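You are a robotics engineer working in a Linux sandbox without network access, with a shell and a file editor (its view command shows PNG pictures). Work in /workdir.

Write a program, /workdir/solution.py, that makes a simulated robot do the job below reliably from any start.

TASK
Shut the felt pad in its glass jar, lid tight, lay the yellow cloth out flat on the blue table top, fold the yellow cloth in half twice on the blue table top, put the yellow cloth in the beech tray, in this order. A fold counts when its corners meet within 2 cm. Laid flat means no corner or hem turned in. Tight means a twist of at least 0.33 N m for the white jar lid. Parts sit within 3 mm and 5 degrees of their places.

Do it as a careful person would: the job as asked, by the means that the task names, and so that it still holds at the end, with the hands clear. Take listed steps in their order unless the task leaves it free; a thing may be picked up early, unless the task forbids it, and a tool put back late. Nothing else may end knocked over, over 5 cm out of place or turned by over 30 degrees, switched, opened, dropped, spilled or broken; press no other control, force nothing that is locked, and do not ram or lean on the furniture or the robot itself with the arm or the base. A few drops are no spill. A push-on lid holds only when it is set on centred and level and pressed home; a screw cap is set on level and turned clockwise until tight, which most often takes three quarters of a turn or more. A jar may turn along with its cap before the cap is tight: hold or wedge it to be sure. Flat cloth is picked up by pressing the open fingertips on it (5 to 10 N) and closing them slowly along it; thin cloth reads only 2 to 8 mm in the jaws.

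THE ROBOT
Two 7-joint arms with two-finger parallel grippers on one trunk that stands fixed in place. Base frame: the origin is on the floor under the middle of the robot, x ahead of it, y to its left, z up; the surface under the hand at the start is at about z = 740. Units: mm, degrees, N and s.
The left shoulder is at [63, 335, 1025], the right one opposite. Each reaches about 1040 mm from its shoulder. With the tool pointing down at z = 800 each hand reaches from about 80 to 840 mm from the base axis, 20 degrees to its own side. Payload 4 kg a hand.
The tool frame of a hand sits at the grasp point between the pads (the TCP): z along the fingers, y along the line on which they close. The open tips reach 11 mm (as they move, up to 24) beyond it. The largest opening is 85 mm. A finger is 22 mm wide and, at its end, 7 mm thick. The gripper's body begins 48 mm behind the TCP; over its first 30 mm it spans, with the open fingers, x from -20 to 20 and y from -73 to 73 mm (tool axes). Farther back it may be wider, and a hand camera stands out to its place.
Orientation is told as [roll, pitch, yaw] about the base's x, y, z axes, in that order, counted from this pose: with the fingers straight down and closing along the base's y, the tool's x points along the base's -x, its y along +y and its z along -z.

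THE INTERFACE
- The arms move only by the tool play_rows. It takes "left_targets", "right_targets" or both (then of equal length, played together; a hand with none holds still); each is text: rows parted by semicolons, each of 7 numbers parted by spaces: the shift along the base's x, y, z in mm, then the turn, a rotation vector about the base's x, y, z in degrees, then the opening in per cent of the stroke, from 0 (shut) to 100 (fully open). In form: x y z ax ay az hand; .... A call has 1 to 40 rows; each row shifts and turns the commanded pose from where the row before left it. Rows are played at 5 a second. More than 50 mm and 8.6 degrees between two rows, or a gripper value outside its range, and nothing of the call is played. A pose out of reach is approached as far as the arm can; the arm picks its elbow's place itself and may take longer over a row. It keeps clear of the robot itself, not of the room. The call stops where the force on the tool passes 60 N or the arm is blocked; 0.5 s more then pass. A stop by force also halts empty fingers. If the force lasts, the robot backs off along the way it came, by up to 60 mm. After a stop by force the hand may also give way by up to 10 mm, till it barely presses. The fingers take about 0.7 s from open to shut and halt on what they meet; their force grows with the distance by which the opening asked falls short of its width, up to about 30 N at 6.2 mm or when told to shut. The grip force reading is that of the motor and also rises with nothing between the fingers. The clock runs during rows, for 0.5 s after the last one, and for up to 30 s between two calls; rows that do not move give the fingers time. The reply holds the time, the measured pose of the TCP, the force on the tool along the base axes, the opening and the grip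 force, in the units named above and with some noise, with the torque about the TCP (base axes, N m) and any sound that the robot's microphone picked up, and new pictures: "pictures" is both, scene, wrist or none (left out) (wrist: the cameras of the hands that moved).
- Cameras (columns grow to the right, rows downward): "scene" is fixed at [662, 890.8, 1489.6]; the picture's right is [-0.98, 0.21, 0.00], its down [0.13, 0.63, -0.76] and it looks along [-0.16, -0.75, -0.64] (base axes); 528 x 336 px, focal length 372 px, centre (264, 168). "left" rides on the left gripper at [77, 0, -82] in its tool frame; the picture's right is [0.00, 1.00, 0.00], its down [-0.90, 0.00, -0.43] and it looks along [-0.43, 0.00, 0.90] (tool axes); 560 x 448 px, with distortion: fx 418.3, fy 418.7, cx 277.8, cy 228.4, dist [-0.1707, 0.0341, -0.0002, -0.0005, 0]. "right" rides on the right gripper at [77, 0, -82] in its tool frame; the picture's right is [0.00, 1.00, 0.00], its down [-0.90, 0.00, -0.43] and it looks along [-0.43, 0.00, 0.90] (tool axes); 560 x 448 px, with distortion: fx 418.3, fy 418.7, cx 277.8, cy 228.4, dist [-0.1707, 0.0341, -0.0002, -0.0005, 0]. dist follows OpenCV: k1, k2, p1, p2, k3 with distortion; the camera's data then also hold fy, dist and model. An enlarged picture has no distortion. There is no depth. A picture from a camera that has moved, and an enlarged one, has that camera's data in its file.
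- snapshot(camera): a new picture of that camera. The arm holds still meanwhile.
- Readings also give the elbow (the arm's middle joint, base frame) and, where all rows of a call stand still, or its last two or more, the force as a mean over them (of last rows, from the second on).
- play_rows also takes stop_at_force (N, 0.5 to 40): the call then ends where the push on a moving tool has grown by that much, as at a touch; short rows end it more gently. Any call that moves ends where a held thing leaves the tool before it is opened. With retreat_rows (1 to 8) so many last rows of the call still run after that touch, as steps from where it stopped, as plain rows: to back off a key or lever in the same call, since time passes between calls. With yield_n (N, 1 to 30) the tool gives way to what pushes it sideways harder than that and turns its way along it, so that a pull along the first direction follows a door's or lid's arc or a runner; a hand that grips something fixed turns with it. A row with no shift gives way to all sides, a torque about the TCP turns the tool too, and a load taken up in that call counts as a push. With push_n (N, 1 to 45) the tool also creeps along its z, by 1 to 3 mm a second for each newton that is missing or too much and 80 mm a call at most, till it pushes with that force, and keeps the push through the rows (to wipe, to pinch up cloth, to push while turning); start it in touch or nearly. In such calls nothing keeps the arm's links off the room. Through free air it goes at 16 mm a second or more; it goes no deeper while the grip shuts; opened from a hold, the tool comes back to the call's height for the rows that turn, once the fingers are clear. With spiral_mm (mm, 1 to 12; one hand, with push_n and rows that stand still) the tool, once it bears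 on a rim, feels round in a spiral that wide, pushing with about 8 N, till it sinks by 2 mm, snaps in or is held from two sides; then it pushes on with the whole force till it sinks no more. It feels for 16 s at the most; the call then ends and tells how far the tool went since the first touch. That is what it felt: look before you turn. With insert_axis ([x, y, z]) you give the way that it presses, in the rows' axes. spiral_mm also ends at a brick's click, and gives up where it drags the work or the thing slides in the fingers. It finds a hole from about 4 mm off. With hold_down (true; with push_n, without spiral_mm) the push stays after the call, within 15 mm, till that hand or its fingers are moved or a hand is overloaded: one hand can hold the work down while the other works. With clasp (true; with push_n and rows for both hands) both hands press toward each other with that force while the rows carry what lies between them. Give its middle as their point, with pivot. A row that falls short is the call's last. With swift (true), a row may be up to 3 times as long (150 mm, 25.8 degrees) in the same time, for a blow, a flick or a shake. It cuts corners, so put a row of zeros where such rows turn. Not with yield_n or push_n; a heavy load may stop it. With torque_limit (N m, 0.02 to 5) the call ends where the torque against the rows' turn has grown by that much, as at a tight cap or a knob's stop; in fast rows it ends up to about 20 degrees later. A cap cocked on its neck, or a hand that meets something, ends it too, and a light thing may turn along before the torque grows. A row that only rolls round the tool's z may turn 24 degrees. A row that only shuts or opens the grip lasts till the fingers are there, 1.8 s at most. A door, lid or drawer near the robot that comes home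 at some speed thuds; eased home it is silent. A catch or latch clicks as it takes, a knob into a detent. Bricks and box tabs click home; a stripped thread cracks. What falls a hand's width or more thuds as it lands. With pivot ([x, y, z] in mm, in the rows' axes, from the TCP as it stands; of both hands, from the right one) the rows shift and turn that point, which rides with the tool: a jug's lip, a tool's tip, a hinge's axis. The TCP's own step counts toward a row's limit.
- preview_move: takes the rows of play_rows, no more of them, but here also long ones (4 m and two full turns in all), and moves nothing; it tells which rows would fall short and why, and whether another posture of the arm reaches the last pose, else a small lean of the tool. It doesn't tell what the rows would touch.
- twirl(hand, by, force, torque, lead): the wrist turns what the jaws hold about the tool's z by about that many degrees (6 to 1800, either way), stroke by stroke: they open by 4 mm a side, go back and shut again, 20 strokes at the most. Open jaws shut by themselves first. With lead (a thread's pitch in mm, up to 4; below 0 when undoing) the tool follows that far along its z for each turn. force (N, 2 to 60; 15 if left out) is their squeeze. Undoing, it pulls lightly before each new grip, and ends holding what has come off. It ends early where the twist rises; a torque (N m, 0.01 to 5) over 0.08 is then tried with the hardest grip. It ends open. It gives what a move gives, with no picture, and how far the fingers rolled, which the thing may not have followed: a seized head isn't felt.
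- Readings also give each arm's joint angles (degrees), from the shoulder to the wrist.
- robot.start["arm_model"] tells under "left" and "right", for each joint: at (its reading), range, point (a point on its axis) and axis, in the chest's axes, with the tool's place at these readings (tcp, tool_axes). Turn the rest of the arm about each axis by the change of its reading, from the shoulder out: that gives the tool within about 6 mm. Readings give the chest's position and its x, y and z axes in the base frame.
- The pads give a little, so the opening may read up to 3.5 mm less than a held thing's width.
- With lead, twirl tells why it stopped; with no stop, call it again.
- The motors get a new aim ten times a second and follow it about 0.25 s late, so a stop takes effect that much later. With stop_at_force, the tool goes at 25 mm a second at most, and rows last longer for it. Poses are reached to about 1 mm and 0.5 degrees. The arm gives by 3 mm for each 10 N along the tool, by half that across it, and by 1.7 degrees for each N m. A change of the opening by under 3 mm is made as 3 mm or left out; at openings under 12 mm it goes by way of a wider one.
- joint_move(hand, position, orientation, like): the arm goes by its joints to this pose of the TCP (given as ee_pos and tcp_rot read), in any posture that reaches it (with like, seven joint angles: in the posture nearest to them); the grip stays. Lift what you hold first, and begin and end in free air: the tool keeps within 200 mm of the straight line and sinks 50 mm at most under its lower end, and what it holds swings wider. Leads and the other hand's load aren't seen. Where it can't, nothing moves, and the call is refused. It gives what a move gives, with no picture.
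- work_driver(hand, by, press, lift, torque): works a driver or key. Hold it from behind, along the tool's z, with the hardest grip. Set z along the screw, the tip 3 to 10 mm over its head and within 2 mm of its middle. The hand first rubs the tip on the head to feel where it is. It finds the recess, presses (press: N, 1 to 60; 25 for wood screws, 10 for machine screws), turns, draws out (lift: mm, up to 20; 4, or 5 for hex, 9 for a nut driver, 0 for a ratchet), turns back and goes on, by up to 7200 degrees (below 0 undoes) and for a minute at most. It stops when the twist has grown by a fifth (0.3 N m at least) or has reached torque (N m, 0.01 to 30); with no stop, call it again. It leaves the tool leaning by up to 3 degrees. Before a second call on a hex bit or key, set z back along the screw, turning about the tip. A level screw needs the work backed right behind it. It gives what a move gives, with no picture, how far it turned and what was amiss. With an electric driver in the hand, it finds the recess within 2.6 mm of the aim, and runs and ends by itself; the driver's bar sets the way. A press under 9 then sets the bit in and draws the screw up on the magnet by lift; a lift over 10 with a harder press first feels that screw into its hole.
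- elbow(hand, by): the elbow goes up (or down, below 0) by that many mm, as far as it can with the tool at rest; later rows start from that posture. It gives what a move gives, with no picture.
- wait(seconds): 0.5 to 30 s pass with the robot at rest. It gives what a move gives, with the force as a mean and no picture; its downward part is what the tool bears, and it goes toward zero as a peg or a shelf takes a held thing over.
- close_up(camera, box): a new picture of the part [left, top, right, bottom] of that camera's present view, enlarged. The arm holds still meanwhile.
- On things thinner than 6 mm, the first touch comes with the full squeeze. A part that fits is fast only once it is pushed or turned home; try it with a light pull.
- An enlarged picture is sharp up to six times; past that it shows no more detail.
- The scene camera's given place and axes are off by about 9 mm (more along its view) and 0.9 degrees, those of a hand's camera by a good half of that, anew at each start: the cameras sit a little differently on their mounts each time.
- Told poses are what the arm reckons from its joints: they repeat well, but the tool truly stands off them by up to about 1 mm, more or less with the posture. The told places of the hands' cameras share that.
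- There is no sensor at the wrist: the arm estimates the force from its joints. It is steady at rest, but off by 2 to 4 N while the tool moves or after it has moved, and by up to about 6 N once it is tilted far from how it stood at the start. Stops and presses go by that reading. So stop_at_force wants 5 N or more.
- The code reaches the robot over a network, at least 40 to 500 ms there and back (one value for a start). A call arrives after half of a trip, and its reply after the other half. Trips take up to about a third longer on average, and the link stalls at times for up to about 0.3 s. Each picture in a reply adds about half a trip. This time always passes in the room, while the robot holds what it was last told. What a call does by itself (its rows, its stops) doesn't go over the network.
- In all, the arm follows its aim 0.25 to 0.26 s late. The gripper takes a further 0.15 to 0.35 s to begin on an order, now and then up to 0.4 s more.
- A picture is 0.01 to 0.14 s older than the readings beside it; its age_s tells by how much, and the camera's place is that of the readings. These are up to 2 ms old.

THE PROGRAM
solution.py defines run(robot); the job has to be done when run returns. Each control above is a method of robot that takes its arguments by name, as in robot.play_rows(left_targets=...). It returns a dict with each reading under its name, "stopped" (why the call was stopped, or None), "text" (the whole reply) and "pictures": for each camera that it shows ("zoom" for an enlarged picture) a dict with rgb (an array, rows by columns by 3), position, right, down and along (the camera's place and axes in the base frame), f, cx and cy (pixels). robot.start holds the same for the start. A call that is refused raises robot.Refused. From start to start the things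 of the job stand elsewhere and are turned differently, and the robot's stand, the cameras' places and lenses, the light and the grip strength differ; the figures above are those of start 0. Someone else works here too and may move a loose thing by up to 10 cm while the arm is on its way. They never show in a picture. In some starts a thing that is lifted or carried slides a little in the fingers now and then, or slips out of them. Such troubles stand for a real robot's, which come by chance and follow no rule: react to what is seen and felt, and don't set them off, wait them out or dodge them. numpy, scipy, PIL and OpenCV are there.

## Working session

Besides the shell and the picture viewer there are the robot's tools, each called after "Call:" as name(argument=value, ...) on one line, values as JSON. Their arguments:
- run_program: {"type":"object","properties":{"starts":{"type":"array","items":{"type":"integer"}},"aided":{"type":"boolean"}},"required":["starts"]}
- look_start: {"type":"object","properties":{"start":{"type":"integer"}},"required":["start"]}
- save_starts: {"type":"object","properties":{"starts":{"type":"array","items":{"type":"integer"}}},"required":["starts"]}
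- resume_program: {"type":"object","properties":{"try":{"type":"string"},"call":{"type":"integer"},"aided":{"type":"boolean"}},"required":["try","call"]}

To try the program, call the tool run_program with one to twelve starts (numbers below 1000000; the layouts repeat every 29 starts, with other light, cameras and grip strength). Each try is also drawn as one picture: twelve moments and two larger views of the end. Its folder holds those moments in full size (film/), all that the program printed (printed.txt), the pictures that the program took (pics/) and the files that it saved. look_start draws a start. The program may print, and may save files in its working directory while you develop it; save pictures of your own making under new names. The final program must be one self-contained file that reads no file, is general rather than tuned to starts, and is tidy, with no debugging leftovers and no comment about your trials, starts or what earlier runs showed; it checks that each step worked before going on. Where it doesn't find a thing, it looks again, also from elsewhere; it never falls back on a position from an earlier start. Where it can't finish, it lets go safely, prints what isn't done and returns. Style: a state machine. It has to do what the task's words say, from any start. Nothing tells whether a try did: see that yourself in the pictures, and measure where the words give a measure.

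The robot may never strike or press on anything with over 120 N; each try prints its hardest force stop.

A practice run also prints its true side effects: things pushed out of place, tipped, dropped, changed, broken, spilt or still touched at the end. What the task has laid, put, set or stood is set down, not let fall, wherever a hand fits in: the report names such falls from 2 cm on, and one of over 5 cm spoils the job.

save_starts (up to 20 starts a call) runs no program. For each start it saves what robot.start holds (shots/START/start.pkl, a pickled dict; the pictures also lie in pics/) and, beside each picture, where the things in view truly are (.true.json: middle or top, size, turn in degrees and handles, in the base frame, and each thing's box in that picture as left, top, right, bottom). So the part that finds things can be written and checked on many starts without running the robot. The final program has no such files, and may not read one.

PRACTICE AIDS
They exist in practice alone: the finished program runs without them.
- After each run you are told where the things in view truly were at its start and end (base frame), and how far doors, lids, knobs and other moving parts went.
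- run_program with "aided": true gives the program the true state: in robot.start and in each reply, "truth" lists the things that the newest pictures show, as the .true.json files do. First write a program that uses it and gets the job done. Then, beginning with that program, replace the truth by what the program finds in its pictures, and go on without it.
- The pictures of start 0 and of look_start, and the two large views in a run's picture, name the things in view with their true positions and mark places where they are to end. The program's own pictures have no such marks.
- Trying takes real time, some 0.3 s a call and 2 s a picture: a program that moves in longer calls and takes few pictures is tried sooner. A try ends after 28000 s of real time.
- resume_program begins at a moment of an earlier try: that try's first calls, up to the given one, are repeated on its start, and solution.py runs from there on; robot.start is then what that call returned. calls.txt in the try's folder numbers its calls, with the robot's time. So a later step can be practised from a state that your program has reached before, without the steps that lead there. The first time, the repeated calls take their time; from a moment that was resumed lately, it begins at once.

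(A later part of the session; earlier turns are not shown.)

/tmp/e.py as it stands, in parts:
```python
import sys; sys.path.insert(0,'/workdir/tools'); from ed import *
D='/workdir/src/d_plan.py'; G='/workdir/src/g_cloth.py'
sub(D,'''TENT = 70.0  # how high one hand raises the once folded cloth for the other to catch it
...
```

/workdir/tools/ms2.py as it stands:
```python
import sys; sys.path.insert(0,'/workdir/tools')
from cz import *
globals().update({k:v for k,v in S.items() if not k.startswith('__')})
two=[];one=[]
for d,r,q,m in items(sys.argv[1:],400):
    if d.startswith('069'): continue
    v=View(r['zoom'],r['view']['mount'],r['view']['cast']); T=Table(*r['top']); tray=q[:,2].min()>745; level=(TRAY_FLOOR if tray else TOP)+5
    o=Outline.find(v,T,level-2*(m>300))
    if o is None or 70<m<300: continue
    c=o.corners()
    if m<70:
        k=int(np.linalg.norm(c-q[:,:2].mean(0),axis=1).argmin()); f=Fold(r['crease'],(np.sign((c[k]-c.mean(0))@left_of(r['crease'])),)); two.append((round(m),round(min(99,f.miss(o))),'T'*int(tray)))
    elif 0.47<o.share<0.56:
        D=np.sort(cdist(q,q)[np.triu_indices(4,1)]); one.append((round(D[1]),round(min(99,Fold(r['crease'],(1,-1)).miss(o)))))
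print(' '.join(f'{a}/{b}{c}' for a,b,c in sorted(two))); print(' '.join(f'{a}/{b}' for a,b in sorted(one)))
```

```bash
cd /workdir; sed -i "s#'/workdir/src/d_plan.py'#'d_plan.py'#; s#'/workdir/src/g_cloth.py'#'g_cloth.py'#" /tmp/e.py; python /tmp/e.py; tools/b.sh dev.py exp24.py; time python tools/pipe.py 10; cat src/f_jar.py | sed -n 120,277p
```

```text
2508 solution.py
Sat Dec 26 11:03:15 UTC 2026
10 u z449 F1 slide [44 54] True [332 t90f w-90 c351 24/40 @[-121  -23]] NOFOLD2
10 v z449 F1 [I0 333 t-89 w-180 c375 0/31 @[ -5 -22]] NOFOLD1
        for off in (0.0, 12.0, -12.0, 24.0, -24.0, 36.0, -36.0, 48.0, -48.0):
            heading = way + off
            hold = Pose(at(xy - 6.0 * ray(heading), TOP + 32.0), heading, ray(heading) * 71.0)
            turns = [Pose(at(xy, ON_LID), heading + k) for k in (-24.0, 0.0, 24.0)]
            way_in = [hold, hold.shifted(-35.0 * hold.axes[:, 2]), backed_off(hold), backed_off(hold).raised(110.0)]
            (holds, low), (_, high) = table.possible(holder, way_in, STROKE), table.possible(self.hand, turns, STROKE)
            if len(holds) == len(way_in) and len(high) == len(turns) and arm_gaps(low, high, tips=False).min() > 0.0:
                return turns[1], hold
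        return None

    def stand_jar(self, jar):
        """Sees to it that the jar stands where both hands can work on it. Tells whether it does."""
        return bool(self.holding(self.cell.places[jar])) or self.move(jar, self.holding)

    def bring_over_jar(self, disc, z, spin_by):
        """Carries the held thing to just short of the jar, looks where that stands, and returns the pose over it."""
        cell, side = self.cell, self.hand
        way = azimuth(side, cell.places[JAR])
        offers = [Pose(at(cell.places[JAR] - 85.0 * ray(way + turn), disc.grip + 16.0), way + turn, cost=abs(turn - spin_by))
                  for turn in range(-135, 136, 15)]
        table = cell.table((disc,), cloth=True)
        peek = next(filter(None, (table.first(side, [pose.raised(lift) for pose in offers
                                                     if self.heights(disc, pose.p[None, :2])[0] <= lift + 16.0], 2.0 * disc.radius)
                                  for lift in (0.0, 60.0, 90.0))), None)
        if peek is None:
            raise Trouble("there is no room beside the jar")
        self.carry(disc, peek, pictures="wrist")
        xy, score = find_disc(cell.view(side), JAR, cell.top, cell.places[JAR], 22.0, least=0.4)
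        if score < SHOWN[JAR]:
            self.give_up(disc, "the jar is not where it was")
        cell.places[JAR] = xy
        over = replace(peek, p=at(cell.places[JAR], z))
        self.arms.go({side: [Step(peek.raised(max(0.0, disc.grip + 72.0 - peek.p[2])), speed=150.0),
                             Step(over.raised(max(disc.grip + 72.0, peek.p[2]) - z), speed=150.0), Step(rows=2)]}, pictures="wrist")
        return over

    def give_up(self, disc, why):
        """Stands the held thing on the top again, well away from the jar."""
        side, jar = self.hand, self.cell.places[JAR]
        self.cell.places[disc] = self.arms.pose(side).p[:2]
        spots = self.spots(disc, lambda xy: 8.0 * strain(side, xy) + 2.0 * max(0.0, 165.0 - norm(xy - jar)))
        self.set_down(disc, next(xy for xy in spots if self.grips(disc, xy, (0.0,))))
        raise Trouble(why)

    def pad_is_in(self):
        places = self.cell.places
        return norm(places[PAD] - places[JAR]) < 16.0

    def put_pad_in(self):
        """The fingers are too wide for the jar's mouth, so they let go of the pad at the rim."""
        cell, side = self.cell, self.hand
        self.take(PAD)
        over = self.bring_over_jar(PAD, TOP + 83.0, 0.0)
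        if find_disc(cell.view(side), JAR, cell.top, cell.places[JAR], 4.0)[1] < 0.4 * SHOWN[JAR]:
            self.give_up(PAD, "the jar is not under the pad")
        self.arms.play({side: [Step(over, speed=100.0)]}, stop_at_force=6.0)
        self.arms.play({side: [Step(gap=46.0, rows=4, ramp=True), Step(rows=2), Step(self.arms.pose(side).raised(60.0))]})
        cell.places[PAD] = cell.places[JAR]
        view = cell.look(side, at(cell.places[JAR], JAR.level), 240.0)
        cell.spot(JAR, view)
        cell.spot(PAD, view)

    def screw_lid_on(self):
        """Sets the lid on level and turns it clockwise till the jar turns along."""
        cell, arms, side = self.cell, self.arms, self.hand
        self.take(LID)
        over = self.bring_over_jar(LID, ON_RIM, 90.0)
        touched = arms.play({side: [Step(over.raised(-11.0), speed=60.0)]}, stop_at_force=6.0)
        if arms.pose(side).p[2] > ON_RIM + 2.0:
            arms.play({side: [Step(rows=3)]}, push_n=8.0, spiral_mm=4.0)
        if not touched or arms.pose(side).p[2] > ON_RIM + 2.5:
            arms.go({side: [Step(over.raised(25.0), speed=100.0)]})
            self.give_up(LID, "the lid did not sit level on the jar")
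        cell.places = {SHUT_JAR: cell.places[JAR]}
        way, left_to_turn = azimuth(side, over.p), 430.0
        while left_to_turn > 20.0:
            pose = arms.pose(side)
            turn = min(left_to_turn, spin(side, pose) + 140.0)
            stopped = arms.play({side: [Step(replace(pose, heading=pose.heading - turn))]}, push_n=10.0, torque_limit=0.45)
            left_to_turn = 0.0 if stopped else left_to_turn - turn
            if left_to_turn > 20.0:
                again = Pose(at(arms.pose(side).p, ON_LID + 1.0), way + min(140.0, left_to_turn - 130.0))
                arms.play({side: [Step(gap=74.0, rows=4, ramp=True), Step(rows=1)]})
                arms.go({side: [Step(again), Step(gap=0.0, rows=4, ramp=True), Step(rows=2)]})
        self.release(LID)

    def tighten(self, twist):
        """Turns the lid stroke by stroke, with the jar held, till it resists. Tells whether it does."""
        cell, arms, side, holder = self.cell, self.arms, self.hand, OTHER[self.hand]
        on_lid, hold = self.holding(cell.places[SHUT_JAR])
        before, over = cell.places[SHUT_JAR], on_lid.raised(130.0)
        cell.retire()
        arms.swing(holder, backed_off(hold).raised(110.0))
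        try:
            arms.go({holder: [Step(backed_off(hold), STROKE, speed=150.0)]})
            arms.go({side: cell.top.way(side, arms.pose(side), over.shifted(at(-40.0 * ray(over.heading), 0.0))) + [Step(rows=2)]})
            if cell.spot(SHUT_JAR, cell.view(side)) > 12.0:
                raise Trouble("the jar has been moved")
            on_lid, hold = (pose.shifted(at(cell.places[SHUT_JAR] - before, 0.0)) for pose in (on_lid, hold))
            if arms.play({holder: [Step(hold, speed=100.0)]}, stop_at_force=9.0):
                raise Trouble("the holding hand met something")
            arms.play({holder: [Step(gap=0.0, rows=6, ramp=True), Step(rows=2)]})
            if not 52.0 < arms.gap(holder) < 62.0:
                raise Trouble("the jar is not in the holding hand")
            return self.strokes(on_lid, twist)
        finally:
            arms.play({side: [Step(gap=STROKE, rows=4, ramp=True), Step(cell.top.clear(side, arms.pose(side)), speed=150.0)]})
            cell.retire([side])
            arms.play({holder: [Step(gap=STROKE, rows=5, ramp=True), Step(rows=1), Step(backed_off(hold), speed=100.0),
                                Step(backed_off(hold).raised(110.0))]})
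            arms.swing(holder, cell.top.rest(holder))

    def strokes(self, on_lid, twist):
        """The lid is tight when two strokes in a row meet this twist at once."""
        arms, side = self.arms, self.hand
        first, last = (replace(on_lid, heading=on_lid.heading + turn) for turn in (22.0, -22.0))
        arms.go({side: [Step(first.raised(130.0), 74.0), Step(first.raised(25.0))]})
        if arms.play({side: [Step(first, speed=100.0)]}, stop_at_force=8.0):
            raise Trouble("the fingers met something on the way to the lid")
        firm = 0
        for _ in range(14):
            arms.play({side: [Step(gap=0.0, rows=4, ramp=True), Step(rows=3)]})
            self.check_hold(LID)
            stopped = arms.play({side: [Step(last, rows=14)]}, torque_limit=twist) or ""
            firm = firm + 1 if "torque" in stopped and abs(wrap(arms.pose(side).heading - first.heading)) < 14.0 else 0
            if firm == 2:
                return True
            arms.go({side: [Step(gap=74.0, rows=4, ramp=True), Step(rows=1), Step(first)]})
        return False

    def park(self):
        """Stands the shut jar at the left end of the top, out of the cloth's way."""
        top = self.cell.top

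        def at_end(xy):
            return top.local(xy)[0] < 55.0 - top.half[0]

        if at_end(self.cell.places[SHUT_JAR]):
            return True
        for tilt in TILTS[::2]:
            xy = next((xy for xy in self.spots(SHUT_JAR, lambda xy: -0.5 * abs(top.local(xy)[1]))
                       if at_end(xy) and self.grips(SHUT_JAR, xy, (tilt,))), None)
            if xy is not None and self.grips(SHUT_JAR, self.cell.places[SHUT_JAR], (tilt,)):
                self.take(SHUT_JAR, (tilt,))
                self.set_down(SHUT_JAR, xy)
                return True
        return False


TILTS = (0.0, 5.0, 10.0, 15.0, 20.0, 25.0, 30.0, 35.0, 40.0)


def opening(disc):
    return min(2.0 * disc.radius + 20.0, STROKE)


def backed_off(pose):
    return pose.shifted(-70.0 * pose.axes[:, 2])
real	0m8.979s
user	0m13.531s
sys	0m0.238s
```

Call:
run_program(starts=[47,134,163,192,250,279,50,108,137,166,253,369], aided=true)

```text
start 47: the program ran to its end; ended at 705 s after 296 calls; force stops 0; side effects: none; picture: runs/078_start47/film.png
truly, at the start (base frame, mm): glass jar middle [627.0, 198.0, 770.0], turned 30.0 degrees; felt pad middle [692.0, 379.0, 752.0], turned -119.0 degrees; white jar lid middle [562.0, 338.0, 747.0], turned 50.0 degrees; yellow cloth middle [664.0, -6.0, 765.0], its own corners [[647.0, 24.0, 741.0], [545.0, -84.0, 741.0], [741.0, -75.0, 741.0], [822.0, 83.0, 741.0]], 28% lying open; cloth tray top [672.0, -291.0, 746.0], turned -56.0 degrees; beech tray middle [672.0, -291.0, 757.0], turned -56.0 degrees
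truly, at the end (base frame, mm): glass jar middle [508.0, 431.0, 770.0], turned -39.0 degrees; white jar lid middle [508.0, 431.0, 796.0], turned 62.0 degrees; yellow cloth middle [591.0, 126.0, 753.0], its own corners [[666.0, 182.0, 741.0], [639.0, 169.0, 741.0], [629.0, 84.0, 741.0], [669.0, 197.0, 742.0]], 24% lying open; blue table top top [700.0, -40.0, 740.0], turned 90.0 degrees; cloth tray top [672.0, -291.0, 746.0], turned -56.0 degrees

start 134: the program ran to its end; ended at 788 s after 304 calls; force stops 0; side effects: none; picture: runs/078_start134/film.png
truly, at the start (base frame, mm): glass jar middle [627.0, 198.0, 770.0], turned 30.0 degrees; felt pad middle [692.0, 379.0, 752.0], turned -119.0 degrees; white jar lid middle [562.0, 338.0, 747.0], turned 50.0 degrees; yellow cloth middle [664.0, -6.0, 765.0], its own corners [[647.0, 24.0, 741.0], [545.0, -84.0, 741.0], [741.0, -75.0, 741.0], [822.0, 83.0, 741.0]], 28% lying open; cloth tray top [672.0, -291.0, 746.0], turned -56.0 degrees; beech tray middle [672.0, -291.0, 757.0], turned -56.0 degrees
truly, at the end (base frame, mm): glass jar middle [508.0, 421.0, 770.0], turned -38.0 degrees; white jar lid middle [508.0, 421.0, 796.0], turned 61.0 degrees; yellow cloth middle [664.0, 108.0, 747.0], its own corners [[777.0, 169.0, 741.0], [735.0, 166.0, 741.0], [734.0, 175.0, 744.0], [741.0, 164.0, 751.0]], 26% lying open; blue table top top [700.0, -40.0, 740.0], turned 90.0 degrees; cloth tray top [672.0, -291.0, 746.0], turned -56.0 degrees
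lid: the lid did not sit level on the jar

start 163: the program ran to its end; ended at 692 s after 298 calls; force stops 0; side effects: none; picture: runs/078_start163/film.png
truly, at the start (base frame, mm): glass jar middle [626.0, 198.0, 770.0], turned 30.0 degrees; felt pad middle [692.0, 379.0, 752.0], turned -119.0 degrees; white jar lid middle [562.0, 338.0, 747.0], turned 50.0 degrees; yellow cloth middle [664.0, -5.0, 765.0], its own corners [[647.0, 24.0, 741.0], [545.0, -84.0, 741.0], [741.0, -75.0, 741.0], [822.0, 84.0, 741.0]], 28% lying open; cloth tray top [672.0, -291.0, 746.0], turned -56.0 degrees; beech tray middle [672.0, -291.0, 757.0], turned -56.0 degrees
truly, at the end (base frame, mm): glass jar middle [504.0, 420.0, 770.0], turned -39.0 degrees; white jar lid middle [504.0, 420.0, 796.0], turned 58.0 degrees; yellow cloth middle [731.0, 85.0, 748.0], its own corners [[784.0, 220.0, 741.0], [569.0, 43.0, 741.0], [629.0, -12.0, 746.0], [796.0, 232.0, 745.0]], 34% lying open; blue table top top [700.0, -40.0, 740.0], turned 90.0 degrees; cloth tray top [672.0, -291.0, 746.0], turned -56.0 degrees; beech tray middle [672.0, -291.0, 757.0], turned -56.0 degrees

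start 192: the program ran to its end; ended at 701 s after 301 calls; force stops 0; side effects: none; picture: runs/078_start192/film.png
truly, at the start (base frame, mm): glass jar middle [627.0, 198.0, 770.0], turned 30.0 degrees; felt pad middle [692.0, 379.0, 752.0], turned -119.0 degrees; white jar lid middle [562.0, 338.0, 747.0], turned 50.0 degrees; yellow cloth middle [664.0, -6.0, 765.0], its own corners [[647.0, 24.0, 741.0], [545.0, -84.0, 741.0], [741.0, -75.0, 741.0], [822.0, 83.0, 741.0]], 28% lying open; blue table top top [700.0, -40.0, 740.0], turned 90.0 degrees; cloth tray top [672.0, -291.0, 746.0], turned -56.0 degrees; beech tray middle [672.0, -291.0, 757.0], turned -56.0 degrees
truly, at the end (base frame, mm): glass jar middle [506.0, 422.0, 770.0], turned -38.0 degrees; white jar lid middle [506.0, 422.0, 796.0], turned 61.0 degrees; yellow cloth middle [669.0, -283.0, 749.0], its own corners [[702.0, -162.0, 749.0], [700.0, -164.0, 748.0], [703.0, -167.0, 747.0], [713.0, -181.0, 756.0]], 27% lying open; blue table top top [700.0, -40.0, 740.0], turned 90.0 degrees; cloth tray top [672.0, -291.0, 746.0], turned -56.0 degrees; short maple divider middle [415.0, 642.0, 769.0], turned -90.0 degrees; short maple divider middle [415.0, 672.0, 769.0], turned -90.0 degrees; short maple divider middle [415.0, 702.0, 769.0], turned -90.0 degrees; short maple divider middle [415.0, 732.0, 769.0], turned -90.0 degrees; slotted holder middle [415.0, 732.0, 750.0], turned -90.0 degrees; short maple divider middle [415.0, 762.0, 769.0], turned -90.0 degrees; short maple divider middle [415.0, 792.0, 769.0], turned -90.0 degrees; red wedge middle [569.0, 735.0, 752.0], turned -90.0 degrees; short maple divider middle [415.0, 822.0, 769.0], turned -90.0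 degrees
lid: a hand fell short of its aim
flatten: the fingers caught no cloth

start 250: the program ran to its end; ended at 648 s after 288 calls; force stops 1, the hardest at 60 N; side effects: none; picture: runs/078_start250/film.png
truly, at the start (base frame, mm): glass jar middle [627.0, 198.0, 770.0], turned 30.0 degrees; felt pad middle [692.0, 379.0, 752.0], turned -119.0 degrees; white jar lid middle [562.0, 338.0, 747.0], turned 50.0 degrees; yellow cloth middle [664.0, -6.0, 765.0], its own corners [[647.0, 24.0, 741.0], [545.0, -84.0, 741.0], [741.0, -75.0, 741.0], [822.0, 83.0, 741.0]], 28% lying open; cloth tray top [672.0, -291.0, 746.0], turned -56.0 degrees; beech tray middle [672.0, -291.0, 757.0], turned -56.0 degrees
truly, at the end (base frame, mm): glass jar middle [504.0, 422.0, 770.0], turned -172.0 degrees; white jar lid middle [504.0, 422.0, 796.0], turned -74.0 degrees; yellow cloth middle [682.0, 114.0, 743.0], its own corners [[488.0, 275.0, 741.0], [524.0, -77.0, 742.0], [843.0, -43.0, 741.0], [842.0, 259.0, 744.0]], 88% lying open; blue table top top [700.0, -40.0, 740.0], turned 90.0 degrees; cloth tray top [672.0, -291.0, 746.0], turned -56.0 degrees; beech tray middle [672.0, -291.0, 757.0], turned -56.0 degrees

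start 279: the program ran to its end; ended at 641 s after 282 calls; force stops 1, the hardest at 60 N; side effects: none; picture: runs/078_start279/film.png
truly, at the start (base frame, mm): glass jar middle [627.0, 198.0, 770.0], turned 30.0 degrees; felt pad middle [692.0, 379.0, 752.0], turned -119.0 degrees; white jar lid middle [562.0, 338.0, 747.0], turned 50.0 degrees; yellow cloth middle [664.0, -6.0, 765.0], its own corners [[647.0, 24.0, 741.0], [545.0, -84.0, 741.0], [741.0, -75.0, 741.0], [822.0, 83.0, 741.0]], 28% lying open; cloth tray top [672.0, -291.0, 746.0], turned -56.0 degrees; beech tray middle [672.0, -291.0, 757.0], turned -56.0 degrees
truly, at the end (base frame, mm): glass jar middle [506.0, 425.0, 770.0], turned 166.0 degrees; white jar lid middle [506.0, 425.0, 796.0], turned -99.0 degrees; yellow cloth middle [652.0, 119.0, 742.0], its own corners [[829.0, 306.0, 741.0], [516.0, 301.0, 744.0], [475.0, -62.0, 743.0], [820.0, -54.0, 750.0]], 94% lying open; blue table top top [700.0, -40.0, 740.0], turned 90.0 degrees; cloth tray top [672.0, -291.0, 746.0], turned -56.0 degrees; beech tray middle [672.0, -291.0, 757.0], turned -56.0 degrees; short maple divider middle [415.0, 672.0, 769.0], turned -90.0 degrees; short maple divider middle [415.0, 702.0, 769.0], turned -90.0 degrees

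start 50: the program ran to its end; ended at 668 s after 265 calls; force stops 0; side effects: none; picture: runs/078_start50/film.png
truly, at the start (base frame, mm): glass jar middle [657.0, 199.0, 770.0], turned -136.0 degrees; felt pad middle [553.0, 244.0, 752.0], turned 88.0 degrees; white jar lid middle [471.0, 296.0, 747.0], turned -38.0 degrees; yellow cloth middle [478.0, -6.0, 764.0], its own corners [[459.0, -1.0, 741.0], [409.0, -119.0, 741.0], [559.0, -28.0, 758.0], [570.0, 98.0, 741.0]], 21% lying open; blue table top top [500.0, -40.0, 740.0], turned 90.0 degrees; cloth tray top [511.0, -319.0, 746.0], turned -99.0 degrees; beech tray middle [511.0, -319.0, 757.0], turned -99.0 degrees
truly, at the end (base frame, mm): glass jar middle [678.0, 422.0, 770.0], turned -14.0 degrees; white jar lid middle [678.0, 422.0, 796.0], turned 106.0 degrees; yellow cloth middle [541.0, 101.0, 742.0], its own corners [[665.0, -74.0, 753.0], [664.0, 281.0, 743.0], [361.0, 270.0, 747.0], [379.0, -80.0, 741.0]], 79% lying open; blue table top top [500.0, -40.0, 740.0], turned 90.0 degrees; cloth tray top [511.0, -319.0, 746.0], turned -99.0 degrees; beech tray middle [511.0, -319.0, 757.0], turned -99.0 degrees

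start 108: the program ran to its end; ended at 713 s after 313 calls; force stops 0; side effects: none; picture: runs/078_start108/film.png
truly, at the start (base frame, mm): glass jar middle [657.0, 199.0, 770.0], turned -136.0 degrees; felt pad middle [553.0, 245.0, 752.0], turned 88.0 degrees; white jar lid middle [471.0, 296.0, 747.0], turned -38.0 degrees; yellow cloth middle [478.0, -6.0, 764.0], its own corners [[459.0, -1.0, 741.0], [409.0, -118.0, 741.0], [559.0, -28.0, 758.0], [570.0, 99.0, 741.0]], 21% lying open; blue table top top [500.0, -40.0, 740.0], turned 90.0 degrees; cloth tray top [511.0, -319.0, 746.0], turned -99.0 degrees; beech tray middle [511.0, -319.0, 757.0], turned -99.0 degrees
truly, at the end (base frame, mm): glass jar middle [683.0, 430.0, 770.0], turned 141.0 degrees; white jar lid middle [683.0, 430.0, 796.0], turned -53.0 degrees; yellow cloth middle [503.0, -308.0, 750.0], its own corners [[432.0, -209.0, 749.0], [434.0, -208.0, 752.0], [421.0, -228.0, 752.0], [436.0, -209.0, 747.0]], 26% lying open; blue table top top [500.0, -40.0, 740.0], turned 90.0 degrees; cloth tray top [511.0, -319.0, 746.0], turned -99.0 degrees; short maple divider middle [215.0, 642.0, 769.0], turned -90.0 degrees; red wedge middle [369.0, 735.0, 752.0], turned -90.0 degrees; short maple divider middle [215.0, 672.0, 769.0], turned -90.0 degrees; short maple divider middle [215.0, 702.0, 769.0], turned -90.0 degrees; short maple divider middle [215.0, 732.0, 769.0], turned -90.0 degrees; slotted holder middle [215.0, 732.0, 750.0], turned -90.0 degrees; short maple divider middle [215.0, 762.0, 769.0], turned -90.0 degrees

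start 137: the program ran to its end; ended at 643 s after 266 calls; force stops 1, the hardest at 60 N; side effects: none; picture: runs/078_start137/film.png
truly, at the start (base frame, mm): glass jar middle [657.0, 199.0, 770.0], turned -136.0 degrees; felt pad middle [553.0, 244.0, 752.0], turned 88.0 degrees; white jar lid middle [471.0, 296.0, 747.0], turned -38.0 degrees; yellow cloth middle [478.0, -6.0, 764.0], its own corners [[459.0, -1.0, 741.0], [409.0, -119.0, 741.0], [559.0, -28.0, 758.0], [570.0, 98.0, 741.0]], 21% lying open; cloth tray top [511.0, -319.0, 746.0], turned -99.0 degrees; beech tray middle [511.0, -319.0, 757.0], turned -99.0 degrees
truly, at the end (base frame, mm): glass jar middle [685.0, 426.0, 770.0], turned -13.0 degrees; white jar lid middle [685.0, 426.0, 796.0], turned 122.0 degrees; yellow cloth middle [521.0, 116.0, 742.0], its own corners [[388.0, 301.0, 743.0], [321.0, -25.0, 741.0], [679.0, -75.0, 746.0], [720.0, 272.0, 741.0]], 92% lying open; blue table top top [500.0, -40.0, 740.0], turned 90.0 degrees; cloth tray top [511.0, -319.0, 746.0], turned -99.0 degrees; beech tray middle [511.0, -319.0, 757.0], turned -99.0 degrees
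flatten: the fingers caught no cloth

start 166: the program ran to its end; ended at 723 s after 275 calls; force stops 0; side effects: none; picture: runs/078_start166/film.png
truly, at the start (base frame, mm): glass jar middle [657.0, 199.0, 770.0], turned -136.0 degrees; felt pad middle [553.0, 245.0, 752.0], turned 88.0 degrees; white jar lid middle [471.0, 296.0, 747.0], turned -38.0 degrees; yellow cloth middle [478.0, -6.0, 764.0], its own corners [[459.0, -1.0, 741.0], [409.0, -118.0, 741.0], [559.0, -28.0, 758.0], [570.0, 99.0, 741.0]], 21% lying open; blue table top top [500.0, -40.0, 740.0], turned 90.0 degrees; cloth tray top [511.0, -319.0, 746.0], turned -99.0 degrees; beech tray middle [511.0, -319.0, 757.0], turned -99.0 degrees
truly, at the end (base frame, mm): glass jar middle [666.0, 418.0, 770.0], turned -92.0 degrees; white jar lid middle [666.0, 418.0, 796.0], turned 47.0 degrees; yellow cloth middle [541.0, 36.0, 750.0], its own corners [[450.0, 123.0, 742.0], [465.0, 127.0, 741.0], [482.0, 106.0, 741.0], [446.0, 110.0, 758.0]], 26% lying open; blue table top top [500.0, -40.0, 740.0], turned 90.0 degrees; cloth tray top [511.0, -319.0, 746.0], turned -99.0 degrees; beech tray middle [511.0, -319.0, 757.0], turned -99.0 degrees

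start 253: the program ran to its end; ended at 683 s after 291 calls; force stops 0; side effects: none; picture: runs/078_start253/film.png
truly, at the start (base frame, mm): glass jar middle [657.0, 199.0, 770.0], turned -136.0 degrees; felt pad middle [553.0, 244.0, 752.0], turned 88.0 degrees; white jar lid middle [471.0, 296.0, 747.0], turned -38.0 degrees; yellow cloth middle [478.0, -6.0, 764.0], its own corners [[459.0, -1.0, 741.0], [409.0, -119.0, 741.0], [559.0, -28.0, 758.0], [570.0, 98.0, 741.0]], 21% lying open; blue table top top [500.0, -40.0, 740.0], turned 90.0 degrees; cloth tray top [511.0, -319.0, 746.0], turned -99.0 degrees; beech tray middle [511.0, -319.0, 757.0], turned -99.0 degrees
truly, at the end (base frame, mm): glass jar middle [663.0, 422.0, 770.0], turned -90.0 degrees; white jar lid middle [663.0, 422.0, 796.0], turned 45.0 degrees; yellow cloth middle [456.0, 135.0, 743.0], its own corners [[343.0, -26.0, 741.0], [377.0, 314.0, 741.0], [390.0, 307.0, 744.0], [380.0, -45.0, 741.0]], 51% lying open; blue table top top [500.0, -40.0, 740.0], turned 90.0 degrees; cloth tray top [511.0, -319.0, 746.0], turned -99.0 degrees

start 369: the program ran to its end; ended at 754 s after 294 calls; force stops 1, the hardest at 60 N; side effects: none; picture: runs/078_start369/film.png
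truly, at the start (base frame, mm): glass jar middle [657.0, 199.0, 770.0], turned -136.0 degrees; felt pad middle [553.0, 245.0, 752.0], turned 88.0 degrees; white jar lid middle [471.0, 296.0, 747.0], turned -38.0 degrees; yellow cloth middle [478.0, -6.0, 764.0], its own corners [[459.0, -1.0, 741.0], [409.0, -118.0, 741.0], [559.0, -28.0, 758.0], [570.0, 99.0, 741.0]], 21% lying open; cloth tray top [511.0, -319.0, 746.0], turned -99.0 degrees; beech tray middle [511.0, -319.0, 757.0], turned -99.0 degrees
truly, at the end (base frame, mm): glass jar middle [680.0, 431.0, 770.0], turned -58.0 degrees; white jar lid middle [680.0, 431.0, 796.0], turned 93.0 degrees; yellow cloth middle [447.0, 128.0, 749.0], its own corners [[558.0, 79.0, 741.0], [567.0, 74.0, 743.0], [554.0, 78.0, 745.0], [538.0, 132.0, 741.0]], 27% lying open; blue table top top [500.0, -40.0, 740.0], turned 90.0 degrees; cloth tray top [511.0, -319.0, 746.0], turned -99.0 degrees; beech tray middle [511.0, -319.0, 757.0], turned -99.0 degrees
```

```bash
cd /workdir; python tools/sum.py 078 | sed -E 's/<search.*<park [0-9]+>//; s/x{6,}/x+/g' | cut -c1-900; for d in runs/078*; do echo "== $d $(grep VARIANT $d/log.txt)"; grep -E "now (caught|hung|landed)|PLAN fold True|STATE (stow|check|second)" -A0 $d/log.txt | grep -v '^--' | sed -E 's/open [0-9.]+ top [0-9.]+ //; s/q \[\[.*\]\] //' | cut -c1-170; done
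```

```text
078 47 {(95.0,}  <flatte 296> 0.27 [201S t66f w90] >332 0.45 [288S t-58W w-180] >313 0.92 SLIDET 0.94 PULL 0.96 nopull SW1 0.96 [317S t6W w90] >321 0.92 PULL 1.00F [FOLD 328S t-3 w-90] <second 609> 0.52(est 25 true 13,25) [FOLD 149 t1 w0] <stow 695> 0.23(est 45 true max 120) <unfold 704>
078 50 {(95.0,}  <flatte 337> 0.21 [174S t29f w90] >263 0.56 [306S t-39W w-180] >375 0.72 nopull [346S t75W w90] >349 0.87 PULL 0.91 PULL 0.91 SW1 0.92 [313S t89W w90] >324
078 108 {(70.0,}  <flatte 290> 0.21 [136S t43 w90] >186 0.59 [289S t105W w0] >300 0.86 PULL 0.93 PULL 0.94 PULL 0.95 PULL 0.96 PULL 0.97 SW1 0.98 nopull [FOLD 327S t-1 w90] <second 587> 0.50(est 4 true 6,8) [FOLD 136 t0 w0] <stow 658> 0.25(est 13 true max 31) [STOW right -6] <check 709> 0.26(est 28 true max 25) <unfold 712>
078 134 {(95.0,}  <flatte 387> 0.27 [197S t66f w90] >332 0.44 [318S t-62W w-180] >346 0.98 PULL 0.95 SW1 0.98 [282S t-3W w90] >294 0.91 PULL 1.00F [FOLD 326S t-0 w-90] <second 687> 0.51(est 22 true 14,20) [FOLD 137 t1 w0] <stow 776> 0.25(est 45 true max 44) <unfold 786>
078 137 {(95.0,}  <flatte 313> 0.21 [134S t43 w90] >173 0.49 [199 t89 w90] 0.60 [315S t93W w90] !flatten: the fingers caught no cloth! 0.62 [312S t92W w90] >320 0.81 PULL 0.90 PULL 0.90 [323S t87W w0] >344 0.86 PULL
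078 163 {(55.0,}  <flatte 288> 0.27 [199S t66f w90] >326 0.50 [324S t-60W w-180] >349 0.92 PULL 0.96 nopull SW1 0.97 SLIDET 1.00F [FOLD 328S t1 w-90] <second 506> 0.51(est 4 true 2,3) [FOLD 136 t0 w0] <stow 592> 0.25(est 26 true max 34) <unfold 601> [147 t-2 w-180] <flatte 640> 0.23 [135S t48 w90] >160
078 166 {(55.0,}  <flatte 355> 0.21 [174S t30f w90] >261 0.54 [274 t52f w90] 0.56 [314S t116W w0] >336 0.83 PULL 0.98 nopull SW1 0.99F [FOLD 328S t1 w90] <second 643> 0.51(est 4 true 4,20) [FOLD 136 t-0 w0] <stow 709> 0.26(est 13 true max 40) <unfold 722>
078 192 {(70.0,}  <flatte 346> 0.28 [216S t65 w90] !flatten: the fingers caught no cloth! 0.33 [124 t6 w-180] 0.60 SLIDET 0.71 [300S t-0W w90] >335 0.89 PULL 0.99F [FOLD 327S t5 w-90] <second 588> 0.51(est 4 true 4,5) [FOLD 148 t-0 w0] <stow 648> 0.26(est 8 true max 12) [STOW right 24] <check 697> 0.26(est 24 true max 23) <unfold 700>
078 250 {(55.0,}  <flatte 264> 0.28 [207S t64 w90] >355 0.41 [296S t-59W w-180] >321 0.84 PULL 0.84 [311S t84W w90] >331 0.79 PULL 0.81 PULL 0.82 [323S t-81W w-180] >337 0.98 nopull SW1 0.98 [312S t7W w90] >306
078 253 {(55.0,}  <flatte 308> 0.21 [141S t42 w90] >171 0.59 [285S t105W w0] >299 0.88 PULL 0.93 nopull SW2 1.00F SLIDET 0.99F [FOLD 325S t-3 w90] <second 543> 0.51(est 14 true 6,9) [FOLD 145 t1 w0] <stow 608> 0.26(est 30 true max 33) <unfold 620> [150 t-3 w-180] <flatte 683>
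078 279 {(70.0,}  <flatte 294> 0.27 [214S t65 w90] >355 0.64 [293S t-53W w-180] >332 0.87 PULL 0.90 PULL 0.91 PULL 0.91 SW2 0.92 PULL 0.90 [320S t-90W w-180] >331 0.94 PULL
078 369 {(70.0,}  <flatte 356> 0.21 [132S t44 w90] >173 0.59 [278S t101W w0] >317 0.88 PULL 0.89 PULL 0.90 [345S t-85W w90] >365 0.87 PULL 0.99F [FOLD 329S t5 w0] <second 671> 0.51(est 13 true 10,11)xx [FOLD 148 t-67 w-158] <stow 744> 0.26(est 22 true max 65) <unfold 753>
== runs/078_start108 VARIANT (70.0, 95.0, 45.0) 40.0
  PLAN fold True span 327->334.0 cost 81 turn -1 way 90 edge [-135 -153] l[-350   24] cl-89 tilt0 r[-23  31] cl-89 tilt0
   now hung l 2.4/30 r 2.4/30 sides [340, 46, 348, 4] diag 346,342
   now landed l 2.4/30 r 2.4/30 sides [354, 9, 355, 6] diag 350,359
STATE second_fold n=257 t=587.3 real=694
  PLAN fold True span 136->0.0 cost 104 turn 0 way 0 edge [-216   60] l[-138   13] cl-0 tilt0 r[-139 -122] cl-0 tilt16
   now caught l 3.2/30 r 4.0/29 sides [275, 7, 270, 4] diag 271,274
   now hung l 3.2/30 r 3.6/30 sides [5, 30, 36, 5] diag 35,7
   now landed l 3.2/30 r 3.6/30 sides [4, 9, 30, 24] diag 11,25
STATE stow n=285 t=658.2 real=908
STATE check n=309 t=708.6 real=991
== runs/078_start134 VARIANT (95.0, 110.0, 70.0) 40.0
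  PLAN fold True span 326->334.0 cost 93 turn -0 way -90 edge [-111    2] l[-331   25] cl90 tilt0 r[-5 26] cl90 tilt16
   now hung l 2.3/38 r 2.3/39 sides [345, 32, 352, 24] diag 366,332
   now landed l 2.3/38 r 2.3/39 sides [358, 19, 351, 14] diag 364,345
STATE second_fold n=268 t=687.0 real=932
  PLAN fold True span 137->0.0 cost 198 turn 1 way 0 edge [-253  -58] l[-108  -29] cl-1 tilt0 r[-110 -165] cl-1 tilt24
   now caught l 4.0/39 r 3.2/38 sides [250, 15, 230, 21] diag 251,229
   now hung l 4.0/38 r 3.2/39 sides [49, 19, 85, 41] diag 61,79
   now landed l 4.0/39 r 3.2/39 sides [41, 9, 17, 38] diag 41,14
STATE stow n=298 t=775.9 real=1155
== runs/078_start137 VARIANT (95.0, 110.0, 70.0) 40.0
== runs/078_start163 VARIANT (55.0, 85.0, 45.0) 40.0
  PLAN fold True span 328->334.0 cost 88 turn 1 way -90 edge [-162    3] l[-344   13] cl89 tilt0 r[-17   7] cl89 tilt8
   now hung l 2.4/30 r 2.4/29 sides [349, 13, 350, 11] diag 352,347
   now landed l 2.4/30 r 2.4/30 sides [356, 2, 356, 1] diag 357,355
STATE second_fold n=219 t=505.8 real=645
  PLAN fold True span 136->0.0 cost 176 turn 0 way 0 edge [-288 -117] l[-162  -30] cl-0 tilt0 r[-162 -165] cl-0 tilt24
   now caught l 3.6/30 r 2.4/29 sides [316, 21, 287, 10] diag 297,307
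   now hung l 3.6/30 r 2.4/29 sides [21, 26, 29, 20] diag 39,27
   now landed l 4.0/30 r 2.4/30 sides [10, 29, 15, 20] diag 35,15
STATE stow n=249 t=591.7 real=845
== runs/078_start166 VARIANT (55.0, 85.0, 45.0) 40.0
  PLAN fold True span 328->334.0 cost 81 turn 1 way 90 edge [-135 -152] l[-323  -27] cl89 tilt0 r[  4 -31] cl89 tilt0
   now hung l 2.4/38 r 2.4/38 sides [347, 3, 338, 30] diag 345,340
   now landed l 2.4/38 r 2.4/38 sides [353, 3, 342, 19] diag 350,345
STATE second_fold n=242 t=643.1 real=871
  PLAN fold True span 136->0.0 cost 76 turn -0 way 0 edge [-176   59] l[-134 -122] cl0 tilt16 r[-134   13] cl0 tilt0
   now caught l 4.0/31 r 3.3/37 sides [287, 8, 271, 18] diag 280,278
   now hung l 4.0/30 r 3.3/38 sides [7, 22, 36, 26] diag 27,30
   now landed l 4.0/30 r 3.3/38 sides [15, 26, 40, 24] diag 35,32
STATE stow n=269 t=709.4 real=1046
== runs/078_start192 VARIANT (70.0, 95.0, 45.0) 28.0
  PLAN fold True span 327->334.0 cost 83 turn 5 way -90 edge [-111    2] l[-344   14] cl85 tilt0 r[-19 -14] cl85 tilt0
   now hung l 2.4/21 r 2.4/20 sides [341, 10, 352, 8] diag 351,342
   now landed l 2.4/21 r 2.4/21 sides [350, 3, 353, 5] diag 352,351
STATE second_fold n=246 t=588.4 real=926
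  PLAN fold True span 148->0.0 cost 159 turn -0 way 0 edge [-255 -117] l[-110  -14] cl0 tilt0 r[-109 -162] cl0 tilt24
   now caught l 4.3/20 r 4.1/21 sides [247, 3, 247, 4] diag 249,245
   now hung l 4.3/21 r 4.1/21 sides [30, 8, 48, 17] diag 34,42
   now landed l 4.3/21 r 3.6/21 sides [4, 9, 10, 9] diag 11,8
STATE stow n=274 t=647.9 real=1080
STATE check n=297 t=696.9 real=1156
== runs/078_start250 VARIANT (55.0, 85.0, 45.0) 28.0
== runs/078_start253 VARIANT (55.0, 85.0, 45.0) 28.0
  PLAN fold True span 325->334.0 cost 78 turn -3 way 90 edge [-138 -152] l[-293    0] cl-87 tilt0 r[31 17] cl-87 tilt0
   now hung l 2.3/35 r 2.3/35 sides [347, 40, 345, 10] diag 355,337
   now landed l 2.3/35 r 2.3/36 sides [356, 6, 350, 10] diag 360,346
STATE second_fold n=237 t=542.6 real=654
  PLAN fold True span 145->0.0 cost 103 turn 1 way 0 edge [-219   59] l[-139   15] cl-1 tilt0 r[-141 -129] cl-1 tilt8
   now caught l 3.6/35 r 5.6/23 sides [284, 8, 271, 13] diag 284,271
   now hung l 3.6/35 r 4.3/35 sides [17, 25, 46, 18] diag 41,28
   now landed l 3.6/34 r 4.3/35 sides [5, 15, 32, 24] diag 21,25
STATE stow n=265 t=607.9 real=814
== runs/078_start279 VARIANT (70.0, 95.0, 45.0) 40.0
== runs/078_start369 VARIANT (70.0, 95.0, 45.0) 28.0
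  PLAN fold True span 329->334.0 cost 82 turn 5 way 0 edge [-176    0] l[-143  116] cl-5 tilt0 r[-169 -210] cl-5 tilt0
   now hung l 2.3/29 r 2.3/28 sides [350, 13, 343, 16] diag 359,334
   now landed l 2.3/29 r 2.3/29 sides [354, 10, 354, 11] diag 363,345
STATE second_fold n=256 t=670.6 real=920
  PLAN fold True span 148->0.0 cost 218 turn -67 way -158 edge [-78 -27] l[-158   -2] cl89 tilt24 r[-10  -4] cl89 tilt0
   now caught l 3.4/29 r 2.3/6 sides [313, 8, 277, 35] diag 311,279
   now hung l 3.4/29 r 2.3/6 sides [36, 30, 63, 52] diag 43,61
   now landed l 3.4/29 r 2.3/7 sides [10, 14, 55, 57] diag 6,64
STATE stow n=288 t=743.8 real=1072
== runs/078_start47 VARIANT (95.0, 110.0, 70.0) 28.0
  PLAN fold True span 328->334.0 cost 94 turn -3 way -90 edge [-165    2] l[-314   -7] cl-87 tilt0 r[13 12] cl-87 tilt16
   now hung l 2.4/39 r 2.4/39 sides [342, 30, 350, 16] diag 358,335
   now landed l 2.4/39 r 2.4/38 sides [349, 25, 351, 12] diag 362,338
STATE second_fold n=259 t=608.8 real=903
  PLAN fold True span 149->0.0 cost 158 turn 1 way 0 edge [-256 -120] l[-161  -13] cl-1 tilt0 r[-165 -162] cl-1 tilt24
   now caught l 3.8/38 r 2.1/39 sides [264, 11, 249, 15] diag 264,249
   now hung l 3.8/39 r 2.1/39 sides [48, 42, 57, 50] diag 29,91
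   now landed l 3.8/39 r 2.1/39 sides [30, 80, 112, 14] diag 98,39
STATE stow n=290 t=694.6 real=1092
== runs/078_start50 VARIANT (95.0, 110.0, 70.0) 28.0
```

```bash
cd /workdir; python tools/f6.py 078; python tools/ms2.py 078; cat tools/f6.py
```

```text
078_start108 291 first pre W-U 3 7 lenW-U -1 | U(2,11,z6) W(-4,4,z5) W(-3,3,z1) U(6,-19,z1) max 31
078_start108 313       pre W-U 3 7 lenW-U -1 | U(15,8,z12) W(-6,-3,z12) W(-5,-1,z9) U(-5,-5,z7) max 25
078_start134 304 first pre W-U -4 -19 lenW-U 5 | U(5,-6,z11) U(-6,-13,z4) W(3,-12,z1) W(-1,30,z1) max 44
078_start163 255 first pre W-U 1 -2 lenW-U -1 | U(4,1,z6) W(-15,3,z1) W(-9,-5,z1) U(19,2,z1) max 34
078_start166 275 first pre W-U 1 -0 lenW-U 11 | U(6,15,z18) W(-7,11,z2) W(-10,-4,z1) U(11,-21,z1) max 40
078_start192 280 first pre W-U 0 -3 lenW-U -3 | U(0,1,z9) W(-5,2,z2) W(-2,-1,z1) U(7,-1,z1) max 12
078_start192 301       pre W-U 0 -3 lenW-U -3 | U(15,3,z16) W(-7,0,z9) W(-6,-2,z8) U(-2,-1,z7) max 23
078_start253 271 first pre W-U 2 -1 lenW-U 5 | U(-2,-14,z10) W(-7,-0,z4) W(-8,4,z1) U(17,11,z1) max 33
12/8 23/24T 25/28T 31/13 33/30 34/26 40/26 44/47 65/22
3/4 5/4 8/4 9/14 11/12 20/4 20/22 25/25
# fold-2 corner offsets in the frame of the fold (a: toward the crease, b: toward the side with the cloth's own corners)
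import sys,glob,pickle,numpy as np
for d in sorted(sum([glob.glob(f'/workdir/runs/{a}*') for a in sys.argv[1:]],[])):
    try: R=pickle.load(open(d+'/rec.pkl','rb'))
    except Exception: continue
    pre=None; way=None; n=0
    for r in R:
        if r['kind']=='plan':
            way=r['way'] if r['fold'] else None; n=n+1 if r['fold'] else 0; plan=r; first=True
        if r['kind']!='look' or 'yellow cloth' not in r['truth'] or way is None: continue
        q=np.array(r['truth']['yellow cloth']['own_corners'],float); D=np.linalg.norm(q[:,None]-q,axis=2)
        if D.max()>300:
            a=0; b=int(np.argsort(D[0])[1]); c,e=[i for i in range(4) if i not in(a,b)]
            if abs(c-a)%2==0: c,e=e,c
            i=[a,b,c,e] if q[a,2]+q[c,2]>=q[b,2]+q[e,2] else [b,a,e,c]
            cr=way; pre=(i,max(D[i[0],i[2]],D[i[1],i[3]]),[(q[i[1]]-q[i[0]])[:2]@cr,(q[i[3]]-q[i[2]])[:2]@cr],D[i[1],i[3]]-D[i[0],i[2]])
        elif pre and pre[1]<365 and D.max()<45:
            i=pre[0]; cr=r.get('crease'); cr=way if cr is None else cr; side=np.array([-cr[1],cr[0]]); side*=np.sign(side@(q[:,:2].mean(0)-r['points'].mean(0))); ax=np.array([cr,side])
            if first: order=np.argsort(-q[:,2]); 
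            Q=q[:,:2]@ax.T; Q-=Q.mean(0)
            nm={i[0]:'U',i[1]:'W',i[2]:'U',i[3]:'W'}
            print(d.split('/')[-1],r['n'],'first' if first else '     ',f'pre W-U {pre[2][0]:.0f} {pre[2][1]:.0f} lenW-U {pre[3]:.0f} |',' '.join(f'{nm[k]}({Q[k,0]:.0f},{Q[k,1]:.0f},z{q[k,2]-740:.0f})' for k in order),f'max {D.max():.0f}'); first=False
```

```bash
cd /workdir; ls runs/078_start*/my_*; python - <<'EOF'
import cv2,glob,numpy as np
rows=[]
for s,h in ((192,1),(108,1),(163,1),(253,1),(47,1),(134,1),(166,0),(369,1)):
    f=sorted(glob.glob(f'runs/078_start{s}/my_*'))
    ims=[cv2.imread(x)[448*h:448*(h+1)][60:400,100:460] for x in (f[0],f[-1])]
    im=np.vstack(ims); cv2.putText(im,str(s),(5,25),0,0.8,(0,0,255),2); rows.append(im)
cv2.imwrite('out/m.png',np.vstack([np.hstack(rows[:4]),np.hstack(rows[4:])]))
EOF
```

```text
runs/078_start108/my_272_tent.png
runs/078_start108/my_275_caught.png
runs/078_start134/my_285_tent.png
runs/078_start134/my_288_caught.png
runs/078_start163/my_235_tent.png
runs/078_start163/my_239_caught.png
runs/078_start166/my_256_tent.png
runs/078_start166/my_259_caught.png
runs/078_start192/my_261_tent.png
runs/078_start192/my_264_caught.png
runs/078_start253/my_252_tent.png
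runs/078_start253/my_255_caught.png
runs/078_start369/my_274_tent.png
runs/078_start369/my_278_caught.png
runs/078_start47/my_276_tent.png
runs/078_start47/my_280_caught.png
```

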